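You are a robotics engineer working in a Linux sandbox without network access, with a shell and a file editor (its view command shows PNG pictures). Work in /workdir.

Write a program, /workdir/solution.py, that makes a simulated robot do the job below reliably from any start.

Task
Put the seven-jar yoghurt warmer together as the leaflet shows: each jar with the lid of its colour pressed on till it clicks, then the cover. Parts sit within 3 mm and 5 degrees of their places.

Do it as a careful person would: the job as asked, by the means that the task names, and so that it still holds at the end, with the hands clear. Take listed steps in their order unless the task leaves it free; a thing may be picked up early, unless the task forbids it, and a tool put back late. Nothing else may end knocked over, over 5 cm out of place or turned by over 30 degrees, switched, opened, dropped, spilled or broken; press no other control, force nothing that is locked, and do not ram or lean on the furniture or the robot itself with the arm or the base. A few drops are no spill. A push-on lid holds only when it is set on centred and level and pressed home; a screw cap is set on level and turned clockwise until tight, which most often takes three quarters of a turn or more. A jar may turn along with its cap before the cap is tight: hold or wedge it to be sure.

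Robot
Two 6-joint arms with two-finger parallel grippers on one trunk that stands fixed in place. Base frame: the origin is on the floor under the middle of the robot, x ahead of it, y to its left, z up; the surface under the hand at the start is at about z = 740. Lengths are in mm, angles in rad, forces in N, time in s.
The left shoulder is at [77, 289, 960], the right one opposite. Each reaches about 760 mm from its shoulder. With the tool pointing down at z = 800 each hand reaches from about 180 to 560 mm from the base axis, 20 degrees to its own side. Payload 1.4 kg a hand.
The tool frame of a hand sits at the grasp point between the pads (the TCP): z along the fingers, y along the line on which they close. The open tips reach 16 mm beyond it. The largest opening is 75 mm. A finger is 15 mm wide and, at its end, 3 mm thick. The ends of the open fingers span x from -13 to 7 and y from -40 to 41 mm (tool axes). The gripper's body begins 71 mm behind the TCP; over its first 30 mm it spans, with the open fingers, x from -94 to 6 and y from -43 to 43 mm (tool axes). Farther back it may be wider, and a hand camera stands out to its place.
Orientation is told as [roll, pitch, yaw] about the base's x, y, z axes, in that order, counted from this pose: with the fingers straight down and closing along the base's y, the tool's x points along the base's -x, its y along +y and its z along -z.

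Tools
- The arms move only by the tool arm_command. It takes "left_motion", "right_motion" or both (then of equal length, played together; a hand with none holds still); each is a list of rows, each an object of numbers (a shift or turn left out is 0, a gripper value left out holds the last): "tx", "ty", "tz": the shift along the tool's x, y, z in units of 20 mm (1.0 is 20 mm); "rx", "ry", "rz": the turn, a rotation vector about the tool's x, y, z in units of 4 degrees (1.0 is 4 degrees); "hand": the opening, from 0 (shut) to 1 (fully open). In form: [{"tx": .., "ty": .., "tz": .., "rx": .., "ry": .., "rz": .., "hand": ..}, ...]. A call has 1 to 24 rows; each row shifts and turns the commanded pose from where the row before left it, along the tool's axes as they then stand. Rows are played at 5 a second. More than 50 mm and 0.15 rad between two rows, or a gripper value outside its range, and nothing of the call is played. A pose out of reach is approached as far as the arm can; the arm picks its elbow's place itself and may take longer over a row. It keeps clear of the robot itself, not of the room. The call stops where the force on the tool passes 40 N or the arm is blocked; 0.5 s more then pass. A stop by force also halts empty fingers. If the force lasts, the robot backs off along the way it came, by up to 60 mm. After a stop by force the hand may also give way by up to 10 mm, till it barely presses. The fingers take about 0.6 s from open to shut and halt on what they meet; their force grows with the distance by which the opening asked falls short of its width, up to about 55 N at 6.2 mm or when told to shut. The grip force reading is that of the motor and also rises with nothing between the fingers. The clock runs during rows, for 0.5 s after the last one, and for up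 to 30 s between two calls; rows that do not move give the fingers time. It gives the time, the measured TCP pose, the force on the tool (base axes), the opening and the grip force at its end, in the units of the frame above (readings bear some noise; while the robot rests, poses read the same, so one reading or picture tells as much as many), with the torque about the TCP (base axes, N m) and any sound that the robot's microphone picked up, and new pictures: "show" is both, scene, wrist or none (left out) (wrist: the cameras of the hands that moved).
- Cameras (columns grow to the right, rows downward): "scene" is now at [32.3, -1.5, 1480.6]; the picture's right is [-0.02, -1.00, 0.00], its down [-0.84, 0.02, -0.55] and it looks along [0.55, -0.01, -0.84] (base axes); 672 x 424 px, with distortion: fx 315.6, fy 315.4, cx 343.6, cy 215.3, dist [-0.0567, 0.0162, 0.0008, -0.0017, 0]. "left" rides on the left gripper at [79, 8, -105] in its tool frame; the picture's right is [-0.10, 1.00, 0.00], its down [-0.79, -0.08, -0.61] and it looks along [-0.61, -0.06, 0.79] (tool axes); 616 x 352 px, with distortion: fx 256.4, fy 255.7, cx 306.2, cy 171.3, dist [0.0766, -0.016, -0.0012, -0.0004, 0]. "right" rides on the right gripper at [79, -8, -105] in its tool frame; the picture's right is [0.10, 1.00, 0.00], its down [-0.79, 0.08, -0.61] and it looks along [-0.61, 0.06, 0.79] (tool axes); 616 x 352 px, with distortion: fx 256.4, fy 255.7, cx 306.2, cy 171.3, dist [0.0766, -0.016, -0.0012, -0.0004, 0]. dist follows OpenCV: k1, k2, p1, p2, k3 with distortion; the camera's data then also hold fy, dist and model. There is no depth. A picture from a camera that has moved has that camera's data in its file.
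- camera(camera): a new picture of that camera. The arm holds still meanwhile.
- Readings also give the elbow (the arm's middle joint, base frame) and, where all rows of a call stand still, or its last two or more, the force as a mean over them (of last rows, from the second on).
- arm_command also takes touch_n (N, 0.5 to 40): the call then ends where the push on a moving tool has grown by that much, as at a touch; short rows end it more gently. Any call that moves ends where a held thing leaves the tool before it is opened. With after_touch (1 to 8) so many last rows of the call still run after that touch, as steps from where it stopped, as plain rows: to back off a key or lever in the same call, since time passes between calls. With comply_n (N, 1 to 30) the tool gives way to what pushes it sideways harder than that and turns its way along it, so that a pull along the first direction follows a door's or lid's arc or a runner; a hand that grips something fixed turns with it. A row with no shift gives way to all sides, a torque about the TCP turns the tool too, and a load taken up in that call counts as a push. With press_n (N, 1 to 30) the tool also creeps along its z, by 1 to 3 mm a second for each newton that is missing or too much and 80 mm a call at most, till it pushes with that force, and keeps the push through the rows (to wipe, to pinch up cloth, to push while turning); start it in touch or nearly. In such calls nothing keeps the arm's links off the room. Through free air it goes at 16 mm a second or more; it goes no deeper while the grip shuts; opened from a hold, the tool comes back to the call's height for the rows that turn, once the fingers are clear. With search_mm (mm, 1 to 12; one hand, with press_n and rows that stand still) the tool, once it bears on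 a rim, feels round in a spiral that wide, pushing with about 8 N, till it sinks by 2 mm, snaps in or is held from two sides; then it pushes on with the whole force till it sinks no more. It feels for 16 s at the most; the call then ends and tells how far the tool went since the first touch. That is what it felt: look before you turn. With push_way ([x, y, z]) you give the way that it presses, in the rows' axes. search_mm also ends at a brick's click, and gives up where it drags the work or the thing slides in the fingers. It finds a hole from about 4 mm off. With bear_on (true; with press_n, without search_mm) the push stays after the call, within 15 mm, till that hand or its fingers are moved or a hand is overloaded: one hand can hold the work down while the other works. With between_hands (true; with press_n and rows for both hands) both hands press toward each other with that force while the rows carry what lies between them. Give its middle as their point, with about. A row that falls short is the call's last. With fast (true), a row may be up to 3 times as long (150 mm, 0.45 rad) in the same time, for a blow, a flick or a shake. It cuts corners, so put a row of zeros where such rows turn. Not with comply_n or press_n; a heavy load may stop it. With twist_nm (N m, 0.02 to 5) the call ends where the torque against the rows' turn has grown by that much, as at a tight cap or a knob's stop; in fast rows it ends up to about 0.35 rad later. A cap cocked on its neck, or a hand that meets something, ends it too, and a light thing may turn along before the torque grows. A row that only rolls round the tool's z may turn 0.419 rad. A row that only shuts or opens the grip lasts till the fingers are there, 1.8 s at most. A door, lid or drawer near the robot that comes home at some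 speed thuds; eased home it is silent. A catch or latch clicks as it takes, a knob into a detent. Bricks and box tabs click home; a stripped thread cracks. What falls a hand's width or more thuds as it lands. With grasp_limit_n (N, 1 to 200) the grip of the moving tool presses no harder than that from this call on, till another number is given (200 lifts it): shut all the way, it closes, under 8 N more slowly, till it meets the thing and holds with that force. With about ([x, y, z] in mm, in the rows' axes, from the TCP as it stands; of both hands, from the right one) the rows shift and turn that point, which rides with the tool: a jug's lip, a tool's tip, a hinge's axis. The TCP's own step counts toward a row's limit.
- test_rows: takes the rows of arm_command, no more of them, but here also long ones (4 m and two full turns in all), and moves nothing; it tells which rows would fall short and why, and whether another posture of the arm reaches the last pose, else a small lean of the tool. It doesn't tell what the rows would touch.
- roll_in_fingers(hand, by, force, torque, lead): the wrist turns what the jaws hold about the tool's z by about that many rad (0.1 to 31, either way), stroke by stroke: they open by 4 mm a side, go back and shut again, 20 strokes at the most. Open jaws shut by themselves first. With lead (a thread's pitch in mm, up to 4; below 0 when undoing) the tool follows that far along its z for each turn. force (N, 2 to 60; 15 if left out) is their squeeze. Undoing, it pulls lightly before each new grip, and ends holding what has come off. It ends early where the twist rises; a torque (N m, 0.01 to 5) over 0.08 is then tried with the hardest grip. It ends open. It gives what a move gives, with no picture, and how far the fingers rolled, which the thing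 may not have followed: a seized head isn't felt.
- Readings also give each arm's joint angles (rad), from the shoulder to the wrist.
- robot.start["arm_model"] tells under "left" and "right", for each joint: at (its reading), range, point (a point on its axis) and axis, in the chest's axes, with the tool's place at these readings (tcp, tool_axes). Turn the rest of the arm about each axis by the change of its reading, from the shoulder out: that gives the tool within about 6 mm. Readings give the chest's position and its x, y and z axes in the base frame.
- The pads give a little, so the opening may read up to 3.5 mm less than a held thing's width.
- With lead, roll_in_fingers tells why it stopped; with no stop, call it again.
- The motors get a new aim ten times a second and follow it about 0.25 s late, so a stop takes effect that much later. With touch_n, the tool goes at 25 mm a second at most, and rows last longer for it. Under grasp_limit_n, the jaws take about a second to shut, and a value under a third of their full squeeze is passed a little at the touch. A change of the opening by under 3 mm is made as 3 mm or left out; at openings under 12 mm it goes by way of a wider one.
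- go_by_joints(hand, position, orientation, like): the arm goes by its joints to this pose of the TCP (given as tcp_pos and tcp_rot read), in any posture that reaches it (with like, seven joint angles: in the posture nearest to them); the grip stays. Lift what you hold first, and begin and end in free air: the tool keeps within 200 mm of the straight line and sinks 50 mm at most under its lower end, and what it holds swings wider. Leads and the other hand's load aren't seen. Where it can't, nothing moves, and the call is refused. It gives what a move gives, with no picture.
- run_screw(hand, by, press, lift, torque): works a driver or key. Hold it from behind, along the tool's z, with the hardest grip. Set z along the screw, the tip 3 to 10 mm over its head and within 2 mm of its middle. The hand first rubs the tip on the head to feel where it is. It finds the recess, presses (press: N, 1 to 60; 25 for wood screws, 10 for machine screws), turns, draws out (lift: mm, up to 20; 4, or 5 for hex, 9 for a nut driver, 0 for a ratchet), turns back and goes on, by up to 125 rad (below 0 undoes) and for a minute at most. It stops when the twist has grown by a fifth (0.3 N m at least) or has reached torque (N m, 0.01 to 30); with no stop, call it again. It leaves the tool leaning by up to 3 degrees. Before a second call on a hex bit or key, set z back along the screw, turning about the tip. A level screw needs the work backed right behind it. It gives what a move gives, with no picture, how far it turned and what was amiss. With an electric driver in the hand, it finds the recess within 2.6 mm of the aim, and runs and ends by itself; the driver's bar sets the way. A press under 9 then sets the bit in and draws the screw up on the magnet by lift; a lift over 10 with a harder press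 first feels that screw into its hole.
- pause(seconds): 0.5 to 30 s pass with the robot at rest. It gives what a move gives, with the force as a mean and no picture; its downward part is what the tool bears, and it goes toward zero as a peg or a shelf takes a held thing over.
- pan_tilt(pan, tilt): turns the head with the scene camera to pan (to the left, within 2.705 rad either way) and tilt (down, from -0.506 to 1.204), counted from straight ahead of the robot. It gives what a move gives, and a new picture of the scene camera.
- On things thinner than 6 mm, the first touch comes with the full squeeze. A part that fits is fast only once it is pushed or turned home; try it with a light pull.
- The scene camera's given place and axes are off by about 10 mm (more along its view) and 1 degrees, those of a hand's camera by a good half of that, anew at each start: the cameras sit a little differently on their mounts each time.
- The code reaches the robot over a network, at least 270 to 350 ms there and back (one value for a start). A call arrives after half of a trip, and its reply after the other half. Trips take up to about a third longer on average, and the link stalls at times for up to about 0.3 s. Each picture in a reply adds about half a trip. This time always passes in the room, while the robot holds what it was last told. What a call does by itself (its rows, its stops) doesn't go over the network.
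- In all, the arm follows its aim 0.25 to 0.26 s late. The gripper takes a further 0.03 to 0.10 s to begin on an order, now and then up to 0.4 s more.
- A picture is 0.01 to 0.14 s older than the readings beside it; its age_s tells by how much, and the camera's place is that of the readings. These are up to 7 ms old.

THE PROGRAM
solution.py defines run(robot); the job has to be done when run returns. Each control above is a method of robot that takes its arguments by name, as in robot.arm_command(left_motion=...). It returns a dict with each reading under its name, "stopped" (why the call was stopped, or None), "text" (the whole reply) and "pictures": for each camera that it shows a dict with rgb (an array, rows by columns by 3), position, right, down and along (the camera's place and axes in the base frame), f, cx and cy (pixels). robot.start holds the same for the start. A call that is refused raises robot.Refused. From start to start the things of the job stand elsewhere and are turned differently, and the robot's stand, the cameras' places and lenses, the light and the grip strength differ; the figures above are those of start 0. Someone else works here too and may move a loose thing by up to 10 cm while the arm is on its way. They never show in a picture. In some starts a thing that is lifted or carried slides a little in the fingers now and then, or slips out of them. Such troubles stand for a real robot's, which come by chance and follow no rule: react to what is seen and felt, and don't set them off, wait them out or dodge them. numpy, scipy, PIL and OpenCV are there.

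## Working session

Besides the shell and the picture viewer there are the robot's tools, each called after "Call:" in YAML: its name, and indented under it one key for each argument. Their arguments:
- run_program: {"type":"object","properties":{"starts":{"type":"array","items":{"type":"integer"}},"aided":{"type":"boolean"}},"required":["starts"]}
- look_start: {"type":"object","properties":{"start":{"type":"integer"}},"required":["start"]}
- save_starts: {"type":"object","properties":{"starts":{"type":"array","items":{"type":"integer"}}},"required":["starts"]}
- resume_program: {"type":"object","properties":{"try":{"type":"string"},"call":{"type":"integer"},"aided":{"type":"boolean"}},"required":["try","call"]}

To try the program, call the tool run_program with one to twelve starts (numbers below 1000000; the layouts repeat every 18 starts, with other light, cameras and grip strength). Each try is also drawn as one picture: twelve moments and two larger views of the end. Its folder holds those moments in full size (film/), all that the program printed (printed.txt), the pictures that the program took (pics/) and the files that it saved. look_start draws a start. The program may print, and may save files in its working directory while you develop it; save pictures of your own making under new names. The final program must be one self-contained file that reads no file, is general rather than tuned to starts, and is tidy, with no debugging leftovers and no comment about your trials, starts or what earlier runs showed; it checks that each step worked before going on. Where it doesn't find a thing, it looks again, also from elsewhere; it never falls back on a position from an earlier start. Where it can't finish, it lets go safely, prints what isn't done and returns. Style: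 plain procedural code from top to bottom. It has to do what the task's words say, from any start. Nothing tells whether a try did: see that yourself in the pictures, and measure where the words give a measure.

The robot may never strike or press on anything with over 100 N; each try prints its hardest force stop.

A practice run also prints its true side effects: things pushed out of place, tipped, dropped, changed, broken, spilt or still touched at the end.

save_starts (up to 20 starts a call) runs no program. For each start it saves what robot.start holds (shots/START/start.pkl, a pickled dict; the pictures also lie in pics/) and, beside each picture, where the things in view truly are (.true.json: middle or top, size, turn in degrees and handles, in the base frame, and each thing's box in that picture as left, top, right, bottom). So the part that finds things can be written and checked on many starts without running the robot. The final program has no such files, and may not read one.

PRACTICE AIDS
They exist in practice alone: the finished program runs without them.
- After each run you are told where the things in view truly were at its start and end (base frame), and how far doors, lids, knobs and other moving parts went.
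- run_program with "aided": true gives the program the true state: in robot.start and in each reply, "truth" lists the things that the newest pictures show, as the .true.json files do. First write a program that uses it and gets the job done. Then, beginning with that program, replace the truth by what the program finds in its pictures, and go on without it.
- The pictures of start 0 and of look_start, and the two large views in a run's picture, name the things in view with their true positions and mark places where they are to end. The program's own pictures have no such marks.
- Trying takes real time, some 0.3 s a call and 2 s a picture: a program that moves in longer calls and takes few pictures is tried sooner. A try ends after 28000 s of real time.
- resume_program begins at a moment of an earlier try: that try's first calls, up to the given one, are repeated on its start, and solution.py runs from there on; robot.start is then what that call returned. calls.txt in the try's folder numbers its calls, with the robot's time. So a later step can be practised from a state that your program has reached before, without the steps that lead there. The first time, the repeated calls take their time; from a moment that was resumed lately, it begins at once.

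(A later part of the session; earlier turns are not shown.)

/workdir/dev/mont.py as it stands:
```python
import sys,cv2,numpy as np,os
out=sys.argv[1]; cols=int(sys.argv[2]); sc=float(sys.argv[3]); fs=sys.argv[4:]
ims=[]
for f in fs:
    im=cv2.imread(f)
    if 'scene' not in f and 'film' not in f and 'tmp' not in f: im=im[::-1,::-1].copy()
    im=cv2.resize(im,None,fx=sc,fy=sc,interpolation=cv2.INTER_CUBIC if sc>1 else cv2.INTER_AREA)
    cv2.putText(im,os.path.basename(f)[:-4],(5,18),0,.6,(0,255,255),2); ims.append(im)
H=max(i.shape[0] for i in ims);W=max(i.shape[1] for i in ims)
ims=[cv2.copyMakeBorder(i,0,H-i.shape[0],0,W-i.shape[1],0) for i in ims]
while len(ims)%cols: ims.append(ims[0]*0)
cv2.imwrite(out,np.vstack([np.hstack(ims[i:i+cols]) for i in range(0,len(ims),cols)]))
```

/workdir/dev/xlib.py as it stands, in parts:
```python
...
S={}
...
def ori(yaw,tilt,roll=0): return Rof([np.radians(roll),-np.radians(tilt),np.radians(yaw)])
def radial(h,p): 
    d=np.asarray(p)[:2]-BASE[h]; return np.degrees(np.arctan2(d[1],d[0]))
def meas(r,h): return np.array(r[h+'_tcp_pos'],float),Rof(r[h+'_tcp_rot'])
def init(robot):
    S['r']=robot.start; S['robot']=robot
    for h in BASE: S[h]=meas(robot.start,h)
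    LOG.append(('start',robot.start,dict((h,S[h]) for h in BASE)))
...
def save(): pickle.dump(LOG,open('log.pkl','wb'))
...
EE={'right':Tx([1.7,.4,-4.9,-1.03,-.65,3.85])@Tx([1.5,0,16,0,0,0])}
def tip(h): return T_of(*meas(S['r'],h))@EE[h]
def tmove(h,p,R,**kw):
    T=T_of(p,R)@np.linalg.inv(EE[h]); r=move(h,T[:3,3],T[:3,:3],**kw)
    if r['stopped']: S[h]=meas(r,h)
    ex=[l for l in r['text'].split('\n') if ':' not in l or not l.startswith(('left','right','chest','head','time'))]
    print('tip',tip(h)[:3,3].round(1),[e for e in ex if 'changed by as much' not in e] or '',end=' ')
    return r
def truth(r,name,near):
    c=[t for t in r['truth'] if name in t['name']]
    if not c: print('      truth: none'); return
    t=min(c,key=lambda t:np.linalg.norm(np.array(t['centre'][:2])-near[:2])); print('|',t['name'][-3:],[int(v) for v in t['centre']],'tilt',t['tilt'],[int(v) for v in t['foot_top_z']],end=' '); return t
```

```bash
cd /workdir; rm -f tmp/a.png; sed -E 's/ rot \[[^]]*\]//' runs/007_start0/printed.txt | tr -s ' ' | cut -c1-250 | head -11; P=runs/007_start0/pics; F=($(ls $P/*right.png)); python3 dev/mont.py tmp/a.png 3 1 ${F[@]:0:6}; python3 - <<'E'
import pickle
L=pickle.load(open('/workdir/runs/007_start0/log.pkl','rb'))
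for i,(t,r,c) in enumerate(L[:9]):
    if r.get('truth'): print(i,t,r['time'],[(x['centre'],x['tilt']) for x in r['truth'] if 'lid' in x['name'] and x['centre'][1]<-510 and x['centre'][0]<600])
E
```

```text
via 113.7 err [1.8 1.5 2.9] F [1.4, 0.1, -0.5] gap 74.8 tip [ 471.8 -298.5 902.9] 
pre 116.5 err [2.8 1.5 2.6] F [-2.2, 2.5, -0.5] gap 74.8 tip [ 427.8 -575.5 882.6] 
pre 118.0 err [3.3 0. 2.5] F [1.3, 0.4, 1.3] gap 74.8 tip [ 408.3 -562. 816.8] 
pre 119.5 err [3.8 1.8 0.4] F [-2.9, 1.6, -0.1] gap 74.8 tip [ 428.8 -575.2 779.7] 
down 121.4 err [3.1 2.2 2.9] F [-0.5, 0.8, 1.5] gap 74.8 tip [ 428.1 -574.8 757.2] | lid [431, -500, 756] tilt 0 [750, 763] 
grip 123.4 err [2.6 1.6 2. ] F [1.3, -0.2, 0.3] gap 0.0 tip [ 427.6 -575.3 756.3] | lid [431, -500, 756] tilt 0 [750, 763] 
lift 125.4 err [4.1 2.2 1.7] F [0.3, -1.1, -1.1] gap 0.0 tip [ 429.1 -574.7 886. ] | lid [431, -500, 756] tilt 0 [750, 763] 
over 129.7 err [0.3 3.3 3.1] F [1.7, 1.3, 0.5] gap 0.0 tip [ 586.4 -136.7 886.1] | lid [615, -499, 756] tilt 0 [750, 763] 
above(0, 0) 131.1 err [1. 3.2 4. ] F [0.2, 0.4, 0.7] gap 0.0 tip [ 587. -136.8 855. ] | lid [615, -499, 756] tilt 0 [750, 763] 
in 133.7 err [0.1 2. 4.7] F [-0.4, 0.6, 0.7] gap 0.0 tip [ 586.1 -138. 831.7] | lid [615, -499, 756] tilt 0 [750, 763] | jar [586, -140, 806] tilt 0 [772, 840] 
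0 start 110.9 [([425.0, -577.0, 756.0], 0), ([520.0, -577.0, 756.0], 0)]
1 via 113.7 [([425.0, -577.0, 756.0], 0), ([520.0, -577.0, 756.0], 0)]
2 pre 116.5 [([425.0, -577.0, 756.0], 0), ([520.0, -577.0, 756.0], 0)]
3 pre 118.0 [([425.0, -577.0, 756.0], 0), ([520.0, -577.0, 756.0], 0)]
4 pre 119.5 [([520.0, -577.0, 756.0], 0)]
5 down 121.4 [([520.0, -577.0, 756.0], 0)]
6 grip 123.4 [([520.0, -577.0, 756.0], 0)]
7 lift 125.4 [([520.0, -577.0, 756.0], 0)]
8 over 129.7 [([520.0, -577.0, 756.0], 0)]
```

View /workdir/tmp/a.png

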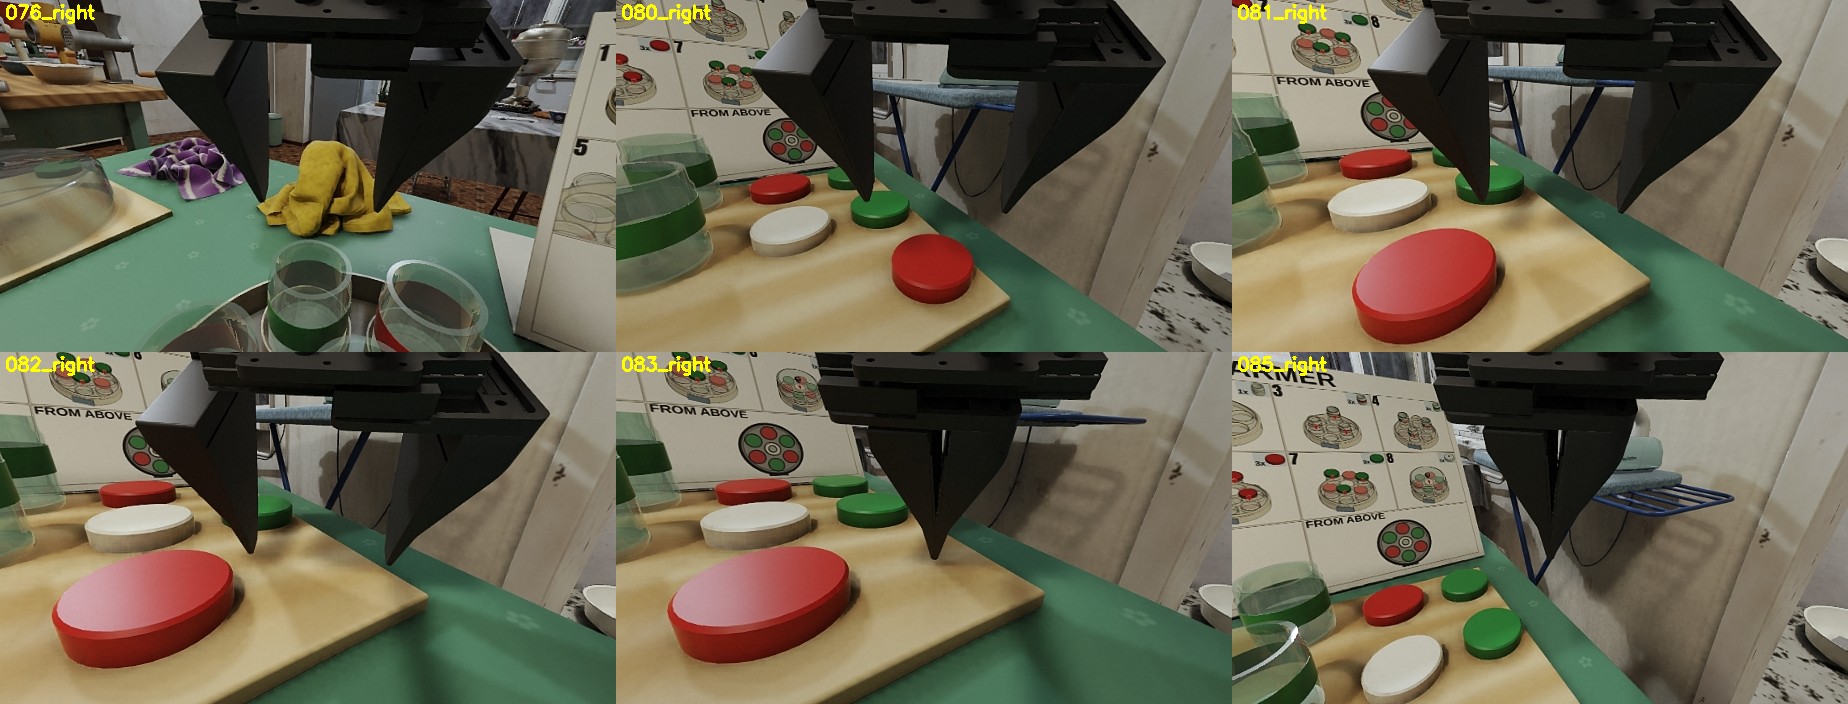

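```bash
cd /workdir; cat > dev/e5.py <<'E'
def servo(h,P,R,n=2,**kw):
    P=np.array(P,float)
    r=tmove(h,P+S['bias'],R,**kw)
    for k in range(n):
        e=P-tip(h)[:3,3]
        if np.linalg.norm(e)<1.2: break
        S['bias']=S['bias']+e*.7; r=tmove(h,P+S['bias'],R,**kw)
    return r
def run(robot):
    init(robot); h='right'; up=np.array([0,0,1.]); S['bias']=np.array([-2.5,-1.5,-2.5])
    try:
        J=np.array([425,-577,754.3]); R=ori(radial(h,J),30)
        tmove(h,[470,-300,900],ori(0,30),tag='via',hand=1)
        tmove(h,[*J[:2],880],R,tag='pre')
        tmove(h,J+up*60-[20,-15,0],R,tag='pre')
        tmove(h,J+up*25,R,tag='pre')
        r=tmove(h,J+up*60,R,tag='pre',still=5,show='wrist'); J[:2]=truth(r,'red snap',J)['centre'][:2]; R=ori(radial(h,J),30)
        tmove(h,J+up*60,R,tag='pre',show='wrist')
        servo(h,J+up*20,R,tag='pre',show='wrist')
        r=servo(h,J,R,tag='down',step=8,show='wrist'); truth(r,'red snap',J)
        r=tmove(h,J+S['bias'],R,tag='grip',hand=0,still=2,show='wrist'); truth(r,'red snap',J)
        r=tmove(h,J+up*130,R,tag='lift',show='wrist'); truth(r,'red snap',J)
        if r[h+'_finger_gap']<50: return
        W=np.array([586,-140,833.]); R=ori(radial(h,W),30)
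        r=tmove(h,W+up*50,R,tag='over',show='wrist'); truth(r,'red snap',W)
        for off in [(0,0),(3,0),(6,0),(-3,0),(-6,0),(0,4),(0,7),(0,-4),(0,-7)]:
            P=W+[*off,0]
            r=servo(h,P+up*18,R,tag=f'above{off}',show='wrist'); truth(r,'red snap',W)
            r=tmove(h,P-up*6+S['bias'],R,tag='in',step=3,touch_n=7,show='wrist'); truth(r,'red snap',W); truth(r,'red banded',W)
            r=tmove(h,tip(h)[:3,3]+up*20,R,tag='out',show='wrist'); truth(r,'red banded',W)
    finally:
        save()
E
cat dev/xlib.py dev/e5.py > solution.py
```

```text
(no output)
```

Call:
resume_program:
  try: "runs/006_start0"
  call: 57
  aided: true

```text
start 0: the program ran to its end; ended at 194 s after 53 calls; force stops 0; side effects: km lid2 is still touched; picture: runs/008_start0/film.png
truly, at the start (base frame, mm): jar warmer middle [513.0, -122.0, 769.0], turned -104.0 degrees; white banded jar middle [425.0, -343.0, 784.0], turned -90.0 degrees; red banded jar middle [425.0, -421.0, 784.0], turned -90.0 degrees; green banded jar middle [520.0, -343.0, 784.0], turned -90.0 degrees; red banded jar middle [425.0, -499.0, 784.0], turned -90.0 degrees; green banded jar middle [520.0, -421.0, 784.0], turned -90.0 degrees; red banded jar middle [615.0, -343.0, 784.0], turned -90.0 degrees; green banded jar middle [615.0, -421.0, 784.0], turned -90.0 degrees; warmer cover middle [512.0, 327.0, 797.0], turned -93.0 degrees; white snap lid middle [520.0, -499.0, 756.0], turned -90.0 degrees; red snap lid middle [425.0, -577.0, 756.0], turned -90.0 degrees; green snap lid middle [520.0, -577.0, 756.0], turned -90.0 degrees; red snap lid middle [411.0, 478.0, 756.0], turned -93.0 degrees; green snap lid middle [615.0, -577.0, 756.0], turned -90.0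 degrees; red snap lid middle [615.0, -499.0, 756.0], turned -90.0 degrees; green snap lid middle [627.0, 467.0, 756.0], turned -93.0 degrees
truly, at the end (base frame, mm): jar warmer middle [513.0, -122.0, 769.0], turned -104.0 degrees; white banded jar middle [515.0, -124.0, 806.0], turned -63.0 degrees; red banded jar middle [586.0, -140.0, 806.0], turned -54.0 degrees; green banded jar middle [565.0, -72.0, 806.0], turned -60.0 degrees; red banded jar middle [495.0, -53.0, 806.0], turned -32.0 degrees; green banded jar middle [520.0, -421.0, 784.0], turned -90.0 degrees; red banded jar middle [466.0, -174.0, 806.0], turned -68.0 degrees; green banded jar middle [615.0, -421.0, 784.0], turned -90.0 degrees; warmer cover middle [512.0, 327.0, 797.0], turned -93.0 degrees; red snap lid middle [582.0, -150.0, 863.0], turned -45.0 degrees; red snap lid middle [411.0, 478.0, 756.0], turned -93.0 degrees; green snap lid middle [615.0, -577.0, 756.0], turned -90.0 degrees; red snap lid middle [615.0, -499.0, 756.0], turned -90.0 degrees; green snap lid middle [627.0, 467.0, 756.0], turned -93.0 degrees; yellow t-shirt middle [798.0, 14.0, 772.0], its own corners (two of the hem, then the upper outer ends) [[719.0, 10.0, 741.0], [791.0, 18.0, 741.0], [847.0, -84.0, 741.0], [743.0, 91.0, 741.0]], the middle of its top edge [882.0, -9.0, 745.0], 21% lying open; jar board middle [520.0, -460.0, 745.0], turned -90.0 degrees
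138, 853] tilt 1 [846, 860] 
in 172.5 err [ 0.  -0.8 16.6] rot [-0.3  0.3  0. ] F [-2.3, -1.5, -0.3] gap 56.8 STOP tip [ 587.8 -136.   844.6]  | lid [584, -138, 847] tilt 1 [839, 854] | jar [586, -140, 806] tilt 0 [772, 840] 
out 173.7 err [-1.4  1.6 -2.6] rot [-0.2  0.4 -0. ] F [-0.9, -0.1, -1.5] gap 56.8  tip [ 586.3 -134.5  862. ]  | jar [586, -140, 806] tilt 0 [772, 840] 
above(0, 7) 175.0 err [-1.4  0.6  0.6] rot [-0.   0.4  0. ] F [0.0, -1.1, 1.2] gap 56.8  tip [ 586.4 -131.5  852.6]  
above(0, 7) 176.2 err [-2.8  0.2 -2.1] rot [-0.   0.7 -0. ] F [1.6, 0.8, -0.4] gap 56.8  tip [ 584.6 -132.9  848.8]  
above(0, 7) 177.4 err [-1.8  0.5 -0.8] rot [ 0.   0.3 -0.1] F [-2.0, -0.1, -0.5] gap 56.8  tip [ 586.6 -132.6  851.7]  | lid [583, -134, 854] tilt 0 [847, 861] 
in 179.6 err [-1.8  0.  16.5] rot [ 0.   0.3 -0.1] F [-1.7, -1.7, 0.2] gap 56.8 STOP tip [ 586.6 -133.1  845. ]  | lid [583, -134, 847] tilt 1 [840, 854] | jar [586, -140, 806] tilt 0 [772, 840] 
out 180.8 err [-0.6 -0.4 -4. ] rot [-0.1  0.4 -0.1] F [-2.4, -0.4, -1.6] gap 56.8  tip [ 585.9 -133.5  861. ]  | jar [586, -140, 806] tilt 0 [772, 840] 
above(0, -4) 182.0 err [-0.7  0.2 -1.4] rot [ 0.1  0.4 -0.2] F [3.3, 0.7, 0.6] gap 56.8  tip [ 587.7 -143.9  851.1]  
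above(0, -4) 183.2 err [-1.1  0.4 -3.1] rot [-0.   0.7 -0.1] F [-1.6, -0.6, 0.3] gap 56.8  tip [ 586.  -143.8  849.3]  
above(0, -4) 184.4 err [-0.8  0.5 -2.3] rot [-0.   0.5 -0.3] F [3.7, 1.3, -0.4] gap 56.8  tip [ 586.4 -143.8  851.3]  | lid [583, -145, 852] tilt 1 [845, 859] 
in 186.5 err [-0.4  0.9 16.3] rot [ 0.3  0.1 -0.2] F [-3.4, -1.1, 0.5] gap 56.8 STOP tip [ 586.8 -143.4  845.9]  | lid [583, -144, 848] tilt 0 [842, 855] | jar [586, -140, 806] tilt 0 [772, 840] 
out 187.7 err [-1.4 -0.3 -3.3] rot [-0.1  0.4  0.4] F [-0.1, -0.6, -1.4] gap 56.8  tip [ 585.4 -143.6  862.6]  | jar [586, -140, 806] tilt 0 [772, 840] 
above(0, -7) 188.9 err [-0.4  0.2 -0.6] rot [-0.  -0.1  0.4] F [-2.9, -1.1, 1.3] gap 56.8  tip [ 586.9 -147.1  853. ]  
above(0, -7) 190.1 err [-0.6 -0.8 -0.7] rot [-0.1 -0.   0.2] F [-0.4, 0.2, -0.2] gap 56.8  tip [ 586.1 -148.   851.5]  | lid [582, -148, 853] tilt 1 [847, 860] 
in 192.1 err [-0.1  1.  18. ] rot [ 0.3 -0.2  0.5] F [-3.1, -0.9, 0.3] gap 56.8 STOP tip [ 586.6 -146.1  846.2]  | lid [583, -147, 848] tilt 1 [842, 855] | jar [586, -140, 806] tilt 0 [772, 840] 
out 193.3 err [-1.3 -1.3 -4.1] rot [-0.4  0.1 -0. ] F [1.8, -0.4, -0.7] gap 56.8  tip [ 585.2 -147.5  862.1]  | jar [586, -140, 806] tilt 0 [772, 840]
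```

```bash
cd /workdir; sed -E 's/ rot \[[^]]*\]//; s/ err \[[^]]*\]//; s/ F \[[^]]*\]//' runs/008_start0/printed.txt | tr -s ' ' | cut -c1-220 | tail -n +6 | head -32
```

```text
pre 121.5 gap 74.8 tip [ 428.8 -575.5 814. ] | lid [431, -500, 756] tilt 0 [750, 763] 
pre 123.1 gap 74.8 tip [ 434. -497.9 815. ] 
pre 124.5 gap 74.8 tip [ 433.7 -499.3 774.4] 
pre 125.7 gap 74.8 tip [ 431.1 -500. 773.4] 
down 127.3 gap 74.8 tip [ 431.2 -501.1 754.3] | lid [431, -500, 756] tilt 0 [750, 763] 
grip 129.1 gap 56.8 tip [ 431.5 -501.1 754.1] | lid [430, -502, 757] tilt 0 [750, 763] 
lift 131.2 gap 56.8 tip [ 433. -498.8 884.6] | lid [431, -501, 887] tilt 0 [880, 893] 
over 134.7 gap 56.8 tip [ 585.7 -141.6 886. ] | lid [582, -141, 888] tilt 0 [881, 895] 
above(0, 0) 136.2 gap 56.8 tip [ 583.4 -141.6 853. ] 
above(0, 0) 137.4 gap 56.8 tip [ 584.6 -140.1 850.2] 
above(0, 0) 138.7 gap 56.8 tip [ 585.3 -140. 850.8] | lid [582, -141, 853] tilt 0 [846, 860] 
in 140.8 gap 56.8 STOP tip [ 589.9 -138.2 845.6] | lid [586, -139, 848] tilt 1 [841, 855] | jar [586, -140, 806] tilt 0 [772, 840] 
out 142.0 gap 56.8 tip [ 588.3 -137.8 865.3] | jar [586, -140, 806] tilt 0 [772, 840] 
above(3, 0) 143.2 gap 56.8 tip [ 586.5 -140.6 848.4] 
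above(3, 0) 144.4 gap 56.8 tip [ 588.3 -140. 848.2] 
above(3, 0) 145.7 gap 56.8 tip [ 589. -140.2 850.5] | lid [585, -140, 852] tilt 1 [845, 859] 
in 148.2 gap 56.8 STOP tip [ 589.8 -139.2 836.5] | lid [586, -139, 839] tilt 0 [832, 846] | jar [586, -140, 806] tilt 0 [772, 840] 
out 149.4 gap 56.8 tip [ 588.9 -140. 855.3] | jar [585, -140, 806] tilt 0 [772, 840] 
above(6, 0) 150.7 gap 56.8 tip [ 591.1 -140.8 851.9] 
above(6, 0) 151.9 gap 56.8 tip [ 591.7 -140.9 851. ] | lid [587, -141, 853] tilt 1 [846, 860] 
in 153.8 gap 56.8 STOP tip [ 592.1 -139.7 846. ] | lid [588, -140, 848] tilt 1 [840, 855] | jar [586, -140, 806] tilt 0 [772, 840] 
out 155.0 gap 56.8 tip [ 591.4 -141. 862.6] | jar [586, -140, 806] tilt 0 [772, 840] 
above(-3, 0) 156.3 gap 56.8 tip [ 584.2 -141.9 849.6] 
above(-3, 0) 157.5 gap 56.8 tip [ 583.6 -140.9 849.6] 
above(-3, 0) 158.7 gap 56.8 tip [ 583.3 -139.5 849.9] | lid [580, -142, 851] tilt 1 [844, 858] 
in 160.9 gap 56.8 STOP tip [ 588.7 -138. 844.8] | lid [585, -139, 847] tilt 1 [839, 854] | jar [585, -140, 806] tilt 0 [772, 840] 
out 162.1 gap 56.8 tip [ 586.9 -139.4 864.3] | jar [585, -140, 806] tilt 0 [772, 840] 
above(-6, 0) 163.4 gap 56.8 tip [ 577.8 -139.4 850.8] 
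above(-6, 0) 164.6 gap 56.8 tip [ 579.7 -139. 852.1] 
above(-6, 0) 165.8 gap 56.8 tip [ 580.3 -139.6 851.9] | lid [577, -141, 854] tilt 1 [847, 861] 
in 168.0 gap 56.8 STOP tip [ 582.9 -139.2 844.9] | lid [579, -140, 847] tilt 1 [840, 854] | jar [586, -140, 806] tilt 0 [772, 840] 
out 169.3 gap 56.8 tip [ 580.1 -139.3 861.3] | jar [586, -140, 806] tilt 0 [772, 840] 
```

```bash
cd /workdir; rm -f tmp/a.png; grep -E " (134.7|138.7|145.7|148.2|151.9|158.7|165.8|184.4) " runs/008_start0/calls.txt; python3 - <<'E'
import pickle,cv2,numpy as np
L=pickle.load(open('/workdir/runs/008_start0/log.pkl','rb'))
D={r['time']:r for t,r,c in L}
ims=[D[t]['pictures']['right']['rgb'][::-1,::-1] for t in (125.7,129.1,134.7,145.7,148.2,165.8)]
ims=[cv2.resize(i[130:352,160:480],None,fx=2,fy=2,interpolation=cv2.INTER_CUBIC) for i in ims]
cv2.imwrite('/workdir/tmp/a.png',np.vstack([np.hstack(ims[:3]),np.hstack(ims[3:])])[...,::-1])
E
```

```text
69 134.7 s arm_command
72 138.7 s arm_command
77 145.7 s arm_command
78 148.2 s arm_command
81 151.9 s arm_command
86 158.7 s arm_command
91 165.8 s arm_command
104 184.4 s arm_command
```

View /workdir/tmp/a.png

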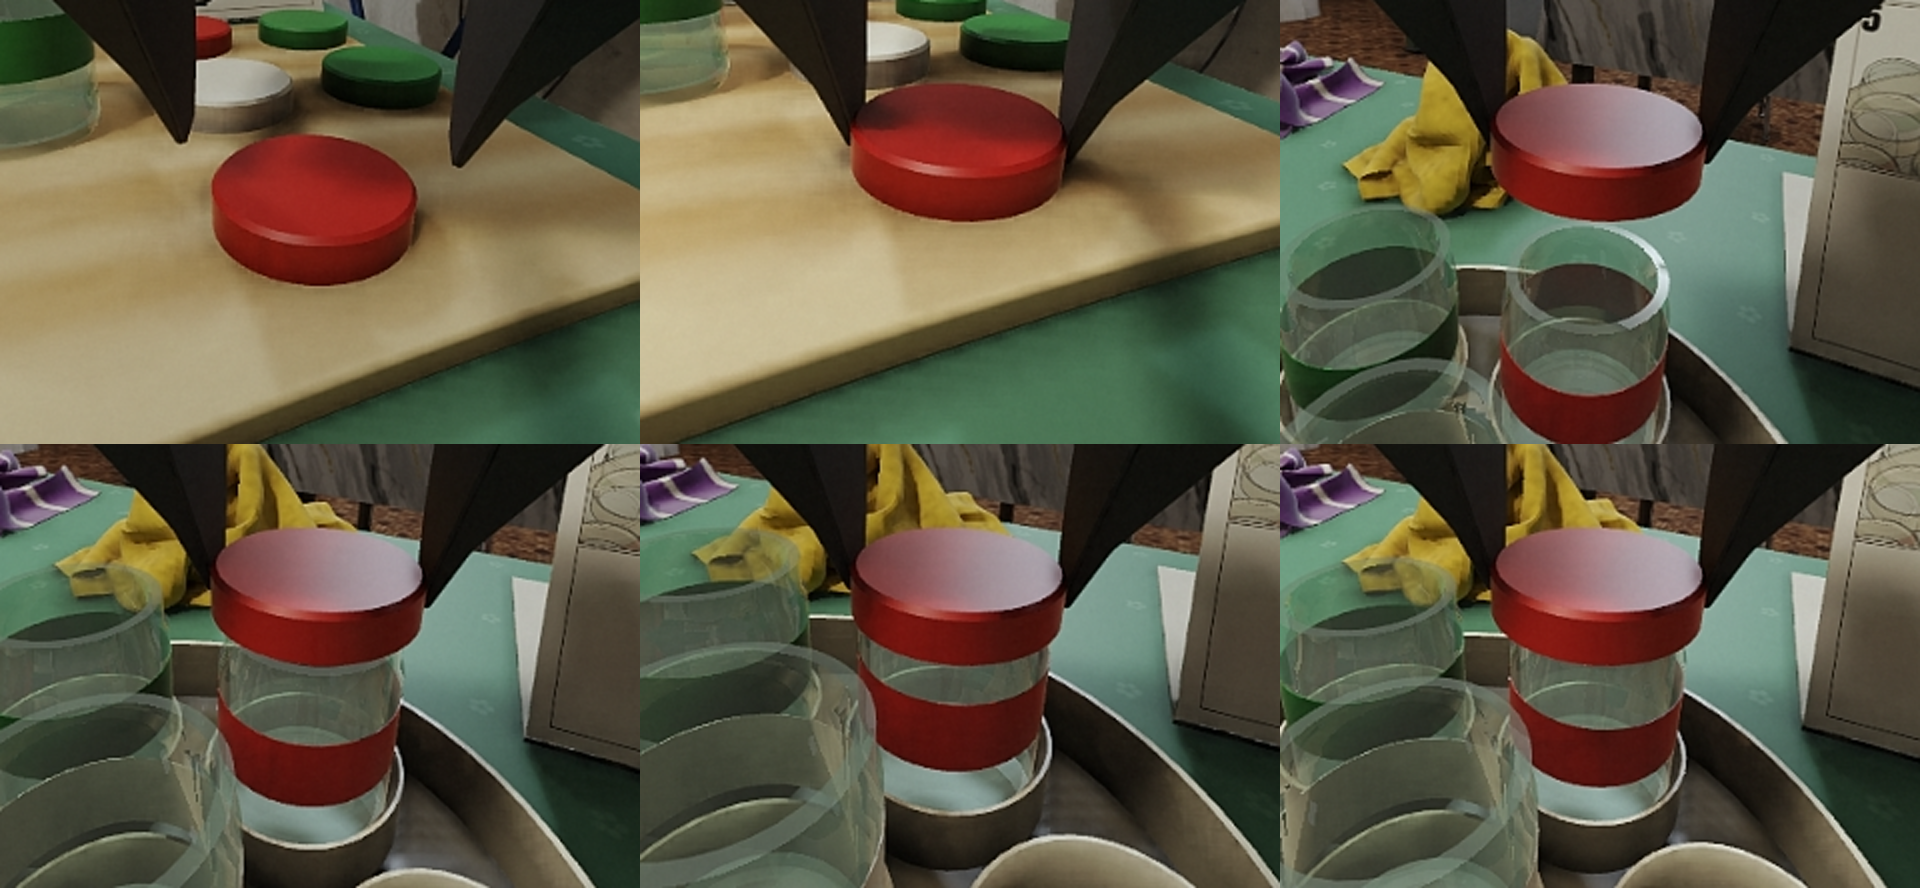

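```bash
cd /workdir; cat > dev/e6.py <<'E'
def run(robot):
    init(robot); h='right'; up=np.array([0,0,1.]); W=np.array([586,-140,833.])
    try:
        T=tip(h); R=T[:3,:3]; P=T[:3,3]
        way=(meas(S['r'],h)[1]@EE[h][:3,:3]).T@[0,0,-1.]; way=[float(v) for v in EE[h][:3,:3]@way]
        way=[float(v) for v in meas(S['r'],h)[1].T@[0,0,-1.]]
        r=tmove(h,P-up*3,R,tag='near',show='wrist'); truth(r,'red snap',W)
        r=tmove(h,P-up*3,R,tag='press',still=9,press_n=25,push_way=way,search_mm=6,show='wrist'); truth(r,'red snap',W);truth(r,'red banded',W);truth(r,'jar warmer',W)
        print(r['text'].split('head pan')[-1]); print([k for k in r if not k.startswith(('left_','right_'))])
        S[h]=meas(r,h); P=tip(h)[:3,3]
        r=tmove(h,P,R,tag='rest',still=2,show='wrist'); truth(r,'red snap',W);truth(r,'red banded',W)
        r=tmove(h,P,R,tag='open',still=2,hand=.88,show='wrist'); truth(r,'red snap',W);truth(r,'red banded',W)
        r=tmove(h,P+up*40,R,tag='up',show='wrist'); truth(r,'red snap',W);truth(r,'red banded',W)
    finally:
        save()
E
cat dev/xlib.py dev/e6.py > solution.py
```

```text
(no output)
```

Call:
resume_program:
  try: "runs/008_start0"
  call: 77
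  aided: true

```text
start 0: the program ran to its end; ended at 171 s after 5 calls; force stops 0; side effects: none; picture: runs/009_start0/film.png
truly, at the start (base frame, mm): jar warmer middle [513.0, -122.0, 769.0], turned -104.0 degrees; white banded jar middle [425.0, -343.0, 784.0], turned -90.0 degrees; red banded jar middle [425.0, -421.0, 784.0], turned -90.0 degrees; green banded jar middle [520.0, -343.0, 784.0], turned -90.0 degrees; red banded jar middle [425.0, -499.0, 784.0], turned -90.0 degrees; green banded jar middle [520.0, -421.0, 784.0], turned -90.0 degrees; red banded jar middle [615.0, -343.0, 784.0], turned -90.0 degrees; green banded jar middle [615.0, -421.0, 784.0], turned -90.0 degrees; warmer cover middle [512.0, 327.0, 797.0], turned -93.0 degrees; white snap lid middle [520.0, -499.0, 756.0], turned -90.0 degrees; red snap lid middle [425.0, -577.0, 756.0], turned -90.0 degrees; green snap lid middle [520.0, -577.0, 756.0], turned -90.0 degrees; red snap lid middle [411.0, 478.0, 756.0], turned -93.0 degrees; green snap lid middle [615.0, -577.0, 756.0], turned -90.0 degrees; red snap lid middle [615.0, -499.0, 756.0], turned -90.0 degrees; green snap lid middle [627.0, 467.0, 756.0], turned -93.0 degrees
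truly, at the end (base frame, mm): jar warmer middle [513.0, -122.0, 769.0], turned -104.0 degrees; white banded jar middle [515.0, -124.0, 806.0], turned -63.0 degrees; red banded jar middle [586.0, -140.0, 806.0], turned -54.0 degrees; green banded jar middle [566.0, -71.0, 806.0], turned -60.0 degrees; red banded jar middle [495.0, -53.0, 806.0], turned -32.0 degrees; green banded jar middle [520.0, -421.0, 784.0], turned -90.0 degrees; red banded jar middle [466.0, -174.0, 806.0], turned -68.0 degrees; green banded jar middle [615.0, -421.0, 784.0], turned -90.0 degrees; warmer cover middle [512.0, 327.0, 797.0], turned -93.0 degrees; red snap lid middle [585.0, -140.0, 839.0], turned -43.0 degrees; red snap lid middle [411.0, 478.0, 756.0], turned -93.0 degrees; red snap lid middle [615.0, -499.0, 756.0], turned -90.0 degrees; green snap lid middle [627.0, 467.0, 756.0], turned -93.0 degrees; yellow t-shirt middle [798.0, 14.0, 772.0], its own corners (two of the hem, then the upper outer ends) [[719.0, 10.0, 741.0], [791.0, 18.0, 741.0], [847.0, -84.0, 741.0], [743.0, 91.0, 741.0]], the middle of its top edge [882.0, -9.0, 745.0], 21% lying open; warmer leaflet middle [789.0, -421.0, 873.0], turned -88.0 degrees; jar board middle [520.0, -460.0, 745.0], turned -90.0 degrees

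near 146.9 err [-1.1 -0.7 -0.4] rot [-0.   0.4 -0. ] F [-3.1, -0.6, 0.6] gap 56.8  tip [ 588.7 -140.6  847.1]  | lid [585, -141, 849] tilt 1 [842, 856] 
press 165.3 err [  3.8   0.1 -11.3] rot [ 0.1  1.2 -0.2] F [-1.7, 0.0, 11.0] gap 56.8  tip [ 593.4 -139.8  836.2] ['the right tool went since the first touch: [3.0, 0.7, 0.8]'] | lid [589, -139, 839] tilt 3 [831, 848] | jar [587, -140, 807] tilt 3 [771, 842] | mer [513, -122, 769] tilt 0 [740, 798] , tilt: [-0.019, 0.993]
['stopped', 'text', 'time', "right joints allow a turn about the tool's z of", 'the right tool went since the first touch', 'chest position', 'chest axes', 'head pan, tilt', 'truth', 'pictures']

rest 166.9 err [-0.5 -0.  -0.6] rot [0.1 0.3 0.2] F [-3.1, 0.1, 10.5] gap 56.8  tip [ 592.9 -139.8  835.5]  | lid [589, -139, 839] tilt 2 [832, 847] | jar [587, -140, 807] tilt 2 [772, 842] 
open 168.7 err [ 2.7  0.1 -5.2] rot [-0.  -0.1  0. ] F [-1.0, -0.1, 1.3] gap 65.8  tip [ 596.2 -139.7  830.9]  | lid [585, -140, 839] tilt 0 [832, 845] | jar [586, -140, 806] tilt 0 [772, 840] 
up 170.5 err [ 4.7 -0.3 -7.1] rot [-0.1 -0.8  0.1] F [5.7, 3.0, 0.9] gap 65.8  tip [ 598.3 -140.1  869.1]  | lid [585, -140, 839] tilt 0 [832, 845] | jar [586, -140, 806] tilt 0 [772, 840]
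```

Call:
resume_program:
  try: "runs/008_start0"
  call: 104
  aided: true

```text
start 0: the program ran to its end; ended at 208 s after 5 calls; force stops 0; side effects: none; picture: runs/010_start0/film.png
truly, at the start (base frame, mm): jar warmer middle [513.0, -122.0, 769.0], turned -104.0 degrees; white banded jar middle [425.0, -343.0, 784.0], turned -90.0 degrees; red banded jar middle [425.0, -421.0, 784.0], turned -90.0 degrees; green banded jar middle [520.0, -343.0, 784.0], turned -90.0 degrees; red banded jar middle [425.0, -499.0, 784.0], turned -90.0 degrees; green banded jar middle [520.0, -421.0, 784.0], turned -90.0 degrees; red banded jar middle [615.0, -343.0, 784.0], turned -90.0 degrees; green banded jar middle [615.0, -421.0, 784.0], turned -90.0 degrees; warmer cover middle [512.0, 327.0, 797.0], turned -93.0 degrees; white snap lid middle [520.0, -499.0, 756.0], turned -90.0 degrees; red snap lid middle [425.0, -577.0, 756.0], turned -90.0 degrees; green snap lid middle [520.0, -577.0, 756.0], turned -90.0 degrees; red snap lid middle [411.0, 478.0, 756.0], turned -93.0 degrees; green snap lid middle [615.0, -577.0, 756.0], turned -90.0 degrees; red snap lid middle [615.0, -499.0, 756.0], turned -90.0 degrees; green snap lid middle [627.0, 467.0, 756.0], turned -93.0 degrees
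truly, at the end (base frame, mm): jar warmer middle [513.0, -122.0, 769.0], turned -104.0 degrees; white banded jar middle [515.0, -124.0, 806.0], turned -63.0 degrees; red banded jar middle [585.0, -141.0, 806.0], turned -53.0 degrees; green banded jar middle [566.0, -71.0, 806.0], turned -60.0 degrees; red banded jar middle [495.0, -53.0, 806.0], turned -32.0 degrees; green banded jar middle [520.0, -421.0, 784.0], turned -90.0 degrees; red banded jar middle [466.0, -174.0, 806.0], turned -68.0 degrees; green banded jar middle [615.0, -421.0, 784.0], turned -90.0 degrees; warmer cover middle [512.0, 327.0, 797.0], turned -93.0 degrees; red snap lid middle [585.0, -141.0, 839.0], turned -47.0 degrees; red snap lid middle [411.0, 478.0, 756.0], turned -93.0 degrees; red snap lid middle [615.0, -499.0, 756.0], turned -90.0 degrees; green snap lid middle [627.0, 467.0, 756.0], turned -93.0 degrees; yellow t-shirt middle [798.0, 14.0, 772.0], its own corners (two of the hem, then the upper outer ends) [[719.0, 10.0, 741.0], [791.0, 18.0, 741.0], [847.0, -84.0, 741.0], [743.0, 91.0, 741.0]], the middle of its top edge [882.0, -9.0, 745.0], 21% lying open; warmer leaflet middle [789.0, -421.0, 873.0], turned -88.0 degrees; jar board middle [520.0, -460.0, 745.0], turned -90.0 degrees

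near 185.5 err [-0.6 -0.6  0.9] rot [-0.   0.1  0. ] F [0.9, 0.4, -0.7] gap 56.8  tip [ 590.4 -143.3  848.4]  | lid [586, -143, 850] tilt 1 [843, 857] 
press 203.3 err [ 4.1  1.6 -4.9] rot [ 1.9 -1.1  0.1] F [-0.6, 0.5, 10.9] gap 56.8  tip [ 595.3 -140.8  842.7] ['the right tool went since the first touch: [2.9, 2.0, -0.1]'] | lid [591, -140, 846] tilt 5 [837, 856] | jar [587, -139, 807] tilt 3 [771, 843] | mer [513, -122, 769] tilt 0 [740, 798] , tilt: [-0.019, 0.993]
['stopped', 'text', 'time', "right joints allow a turn about the tool's z of", 'the right tool went since the first touch', 'chest position', 'chest axes', 'head pan, tilt', 'truth', 'pictures']

rest 204.9 err [0.6 1.2 0.2] rot [ 0.5 -0.7  0.3] F [-4.7, -1.3, 8.3] gap 56.8  tip [ 596.  -139.4  842.9]  | lid [592, -139, 847] tilt 5 [837, 857] | jar [587, -139, 808] tilt 4 [771, 844] 
open 206.7 err [-3.1 -3.9 -8. ] rot [-1.2  0.8  0.2] F [0.6, 0.8, 0.0] gap 65.8  tip [ 592.  -144.9  834.6]  | lid [586, -141, 839] tilt 1 [832, 846] | jar [585, -140, 806] tilt 0 [772, 840] 
up 208.1 err [-2.8 -3.6 -9.8] rot [-1.4  1.   0.2] F [-2.2, 0.3, -0.4] gap 65.8  tip [ 592.3 -144.6  872.8]  | lid [585, -141, 839] tilt 0 [832, 845] | jar [585, -141, 806] tilt 0 [772, 840]
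```

```bash
cd /workdir; cat > dev/e7.py <<'E'
def run(robot):
    init(robot); h='right'; up=np.array([0,0,1.]); W=np.array([586,-140,833.])
    try:
        T=tip(h); R=T[:3,:3]; P=T[:3,3]
        for k in range(1,12):
            r=tmove(h,P-up*(4*k+6),R,tag=f'd{k}',step=3,show='wrist'); truth(r,'red snap',W);truth(r,'red banded',W)
            if r['stopped'] or 'click' in r['text']: break
        print(r['text'].split('head pan')[-1]); print([k for k in r if not k.startswith(('left_','right_'))])
        r=tmove(h,P-up*14,R,tag='rest',still=2,show='wrist'); truth(r,'red snap',W);truth(r,'red banded',W)
        r=tmove(h,P-up*14,R,tag='open',still=2,hand=.88,show='wrist'); truth(r,'red snap',W);truth(r,'red banded',W)
        r=tmove(h,P+up*30,R,tag='up',show='wrist'); truth(r,'red snap',W);truth(r,'red banded',W)
    finally:
        save()
E
cat dev/xlib.py dev/e7.py > solution.py; tail -3 runs/009_start0/calls.txt
```

```text
80 166.9 s arm_command
81 168.7 s arm_command
82 170.5 s arm_command
```

Call:
resume_program:
  try: "runs/008_start0"
  call: 77
  aided: true

```text
start 0: the program ran to its end; ended at 167 s after 14 calls; force stops 0; side effects: none; picture: runs/011_start0/film.png
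truly, at the start (base frame, mm): jar warmer middle [513.0, -122.0, 769.0], turned -104.0 degrees; white banded jar middle [425.0, -343.0, 784.0], turned -90.0 degrees; red banded jar middle [425.0, -421.0, 784.0], turned -90.0 degrees; green banded jar middle [520.0, -343.0, 784.0], turned -90.0 degrees; red banded jar middle [425.0, -499.0, 784.0], turned -90.0 degrees; green banded jar middle [520.0, -421.0, 784.0], turned -90.0 degrees; red banded jar middle [615.0, -343.0, 784.0], turned -90.0 degrees; green banded jar middle [615.0, -421.0, 784.0], turned -90.0 degrees; warmer cover middle [512.0, 327.0, 797.0], turned -93.0 degrees; white snap lid middle [520.0, -499.0, 756.0], turned -90.0 degrees; red snap lid middle [425.0, -577.0, 756.0], turned -90.0 degrees; green snap lid middle [520.0, -577.0, 756.0], turned -90.0 degrees; red snap lid middle [411.0, 478.0, 756.0], turned -93.0 degrees; green snap lid middle [615.0, -577.0, 756.0], turned -90.0 degrees; red snap lid middle [615.0, -499.0, 756.0], turned -90.0 degrees; green snap lid middle [627.0, 467.0, 756.0], turned -93.0 degrees
truly, at the end (base frame, mm): jar warmer middle [513.0, -122.0, 769.0], turned -104.0 degrees; white banded jar middle [515.0, -124.0, 806.0], turned -63.0 degrees; red banded jar middle [584.0, -140.0, 806.0], turned -55.0 degrees; green banded jar middle [566.0, -71.0, 806.0], turned -60.0 degrees; red banded jar middle [496.0, -53.0, 806.0], turned -32.0 degrees; green banded jar middle [520.0, -421.0, 784.0], turned -90.0 degrees; red banded jar middle [466.0, -174.0, 806.0], turned -68.0 degrees; green banded jar middle [615.0, -421.0, 784.0], turned -90.0 degrees; warmer cover middle [512.0, 327.0, 797.0], turned -93.0 degrees; red snap lid middle [584.0, -140.0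, 837.0], turned -45.0 degrees; red snap lid middle [411.0, 478.0, 756.0], turned -93.0 degrees; red snap lid middle [615.0, -499.0, 756.0], turned -90.0 degrees; green snap lid middle [627.0, 467.0, 756.0], turned -93.0 degrees; yellow t-shirt middle [798.0, 14.0, 772.0], its own corners (two of the hem, then the upper outer ends) [[719.0, 10.0, 741.0], [791.0, 18.0, 741.0], [847.0, -84.0, 741.0], [743.0, 91.0, 741.0]], the middle of its top edge [882.0, -9.0, 745.0], 21% lying open; warmer leaflet middle [789.0, -421.0, 873.0], turned -88.0 degrees; jar board middle [520.0, -460.0, 745.0], turned -90.0 degrees

d3 150.3 err [0.7 0.  3.5] rot [ 0.1 -0.   0.1] F [-1.3, 0.2, 5.5] gap 56.8  tip [ 590.5 -139.9  836. ]  | lid [587, -140, 839] tilt 0 [832, 845] | jar [586, -140, 806] tilt 0 [772, 840] 
d4 151.7 err [0.5 0.3 6. ] rot [ 0.2 -0.3  0.1] F [-1.0, -0.5, 11.9] gap 56.8  tip [ 590.4 -139.6  834.5]  | lid [587, -140, 838] tilt 0 [832, 845] | jar [586, -140, 806] tilt 0 [772, 840] 
d5 153.1 err [-0.1  0.4  8.7] rot [ 0.2 -0.   0.1] F [-2.7, -0.4, 13.9] gap 56.8  tip [ 589.7 -139.5  833.2] ['heard: snap'] | lid [586, -140, 837] tilt 0 [831, 844] | jar [586, -140, 806] tilt 0 [772, 840] 
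d6 154.6 err [ 0.   0.3 12. ] rot [ 0.3 -0.1  0.1] F [-4.7, -1.2, 17.7] gap 56.8  tip [ 589.9 -139.5  832.5]  | lid [586, -140, 837] tilt 0 [831, 844] | jar [586, -140, 806] tilt 0 [772, 840] 
d7 156.0 err [-0.3  1.1 14.7] rot [ 0.4 -0.4  0.1] F [-8.5, -3.3, 21.6] gap 56.8  tip [ 589.6 -138.7  831.3]  | lid [586, -139, 838] tilt 1 [831, 844] | jar [586, -140, 806] tilt 1 [772, 840] 
d8 157.4 err [-0.3  0.9 17.9] rot [ 0.4 -0.5  0.1] F [-11.0, -3.0, 27.3] gap 56.8  tip [ 589.6 -138.9  830.5]  | lid [587, -139, 838] tilt 1 [831, 844] | jar [586, -140, 806] tilt 1 [772, 840] 
d9 158.8 err [-0.6  0.2 18. ] rot [ 0.3 -0.2  0.1] F [-10.9, -3.2, 27.4] gap 56.8  tip [ 589.3 -139.6  826.5]  | lid [587, -139, 838] tilt 1 [831, 845] | jar [586, -140, 806] tilt 1 [772, 841] 
d10 160.2 err [-0.4  0.3 19.9] rot [ 0.3 -0.2  0.1] F [-10.8, -2.6, 29.6] gap 56.8  tip [ 589.5 -139.5  824.4]  | lid [587, -139, 838] tilt 1 [830, 845] | jar [587, -140, 806] tilt 1 [771, 841] 
d11 161.6 err [ 2.7  1.8 22.9] rot [ 0.6 -1.2  0.1] F [-11.4, -4.8, 30.4] gap 56.8  tip [ 592.8 -138.   823.5]  | lid [591, -140, 838] tilt 4 [829, 847] | jar [589, -140, 806] tilt 4 [770, 843] , tilt: [-0.019, 0.993]
['stopped', 'text', 'time', "right joints allow a turn about the tool's z of", 'chest position', 'chest axes', 'head pan, tilt', 'truth', 'pictures']

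rest 163.4 err [3.2 2.6 2.3] rot [ 0.6 -1.   0.2] F [-2.4, -0.2, -0.7] gap 56.8  tip [ 593.2 -137.2  838.9]  | lid [590, -139, 842] tilt 5 [831, 852] | jar [587, -140, 810] tilt 5 [773, 847] 
open 165.2 err [0.  1.  0.8] rot [ 0.1 -0.   0.2] F [-2.0, -0.3, 0.3] gap 65.8  tip [ 589.8 -138.9  837.3]  | lid [584, -140, 837] tilt 0 [831, 844] | jar [584, -140, 806] tilt 0 [772, 840] 
up 166.6 err [-2.4 -0.1 -2.9] rot [-0.3  0.6  0.1] F [-1.5, -1.5, -2.2] gap 65.8  tip [ 587.3 -140.1  877.6]  | lid [584, -140, 837] tilt 0 [831, 844] | jar [584, -140, 806] tilt 0 [772, 840]
```

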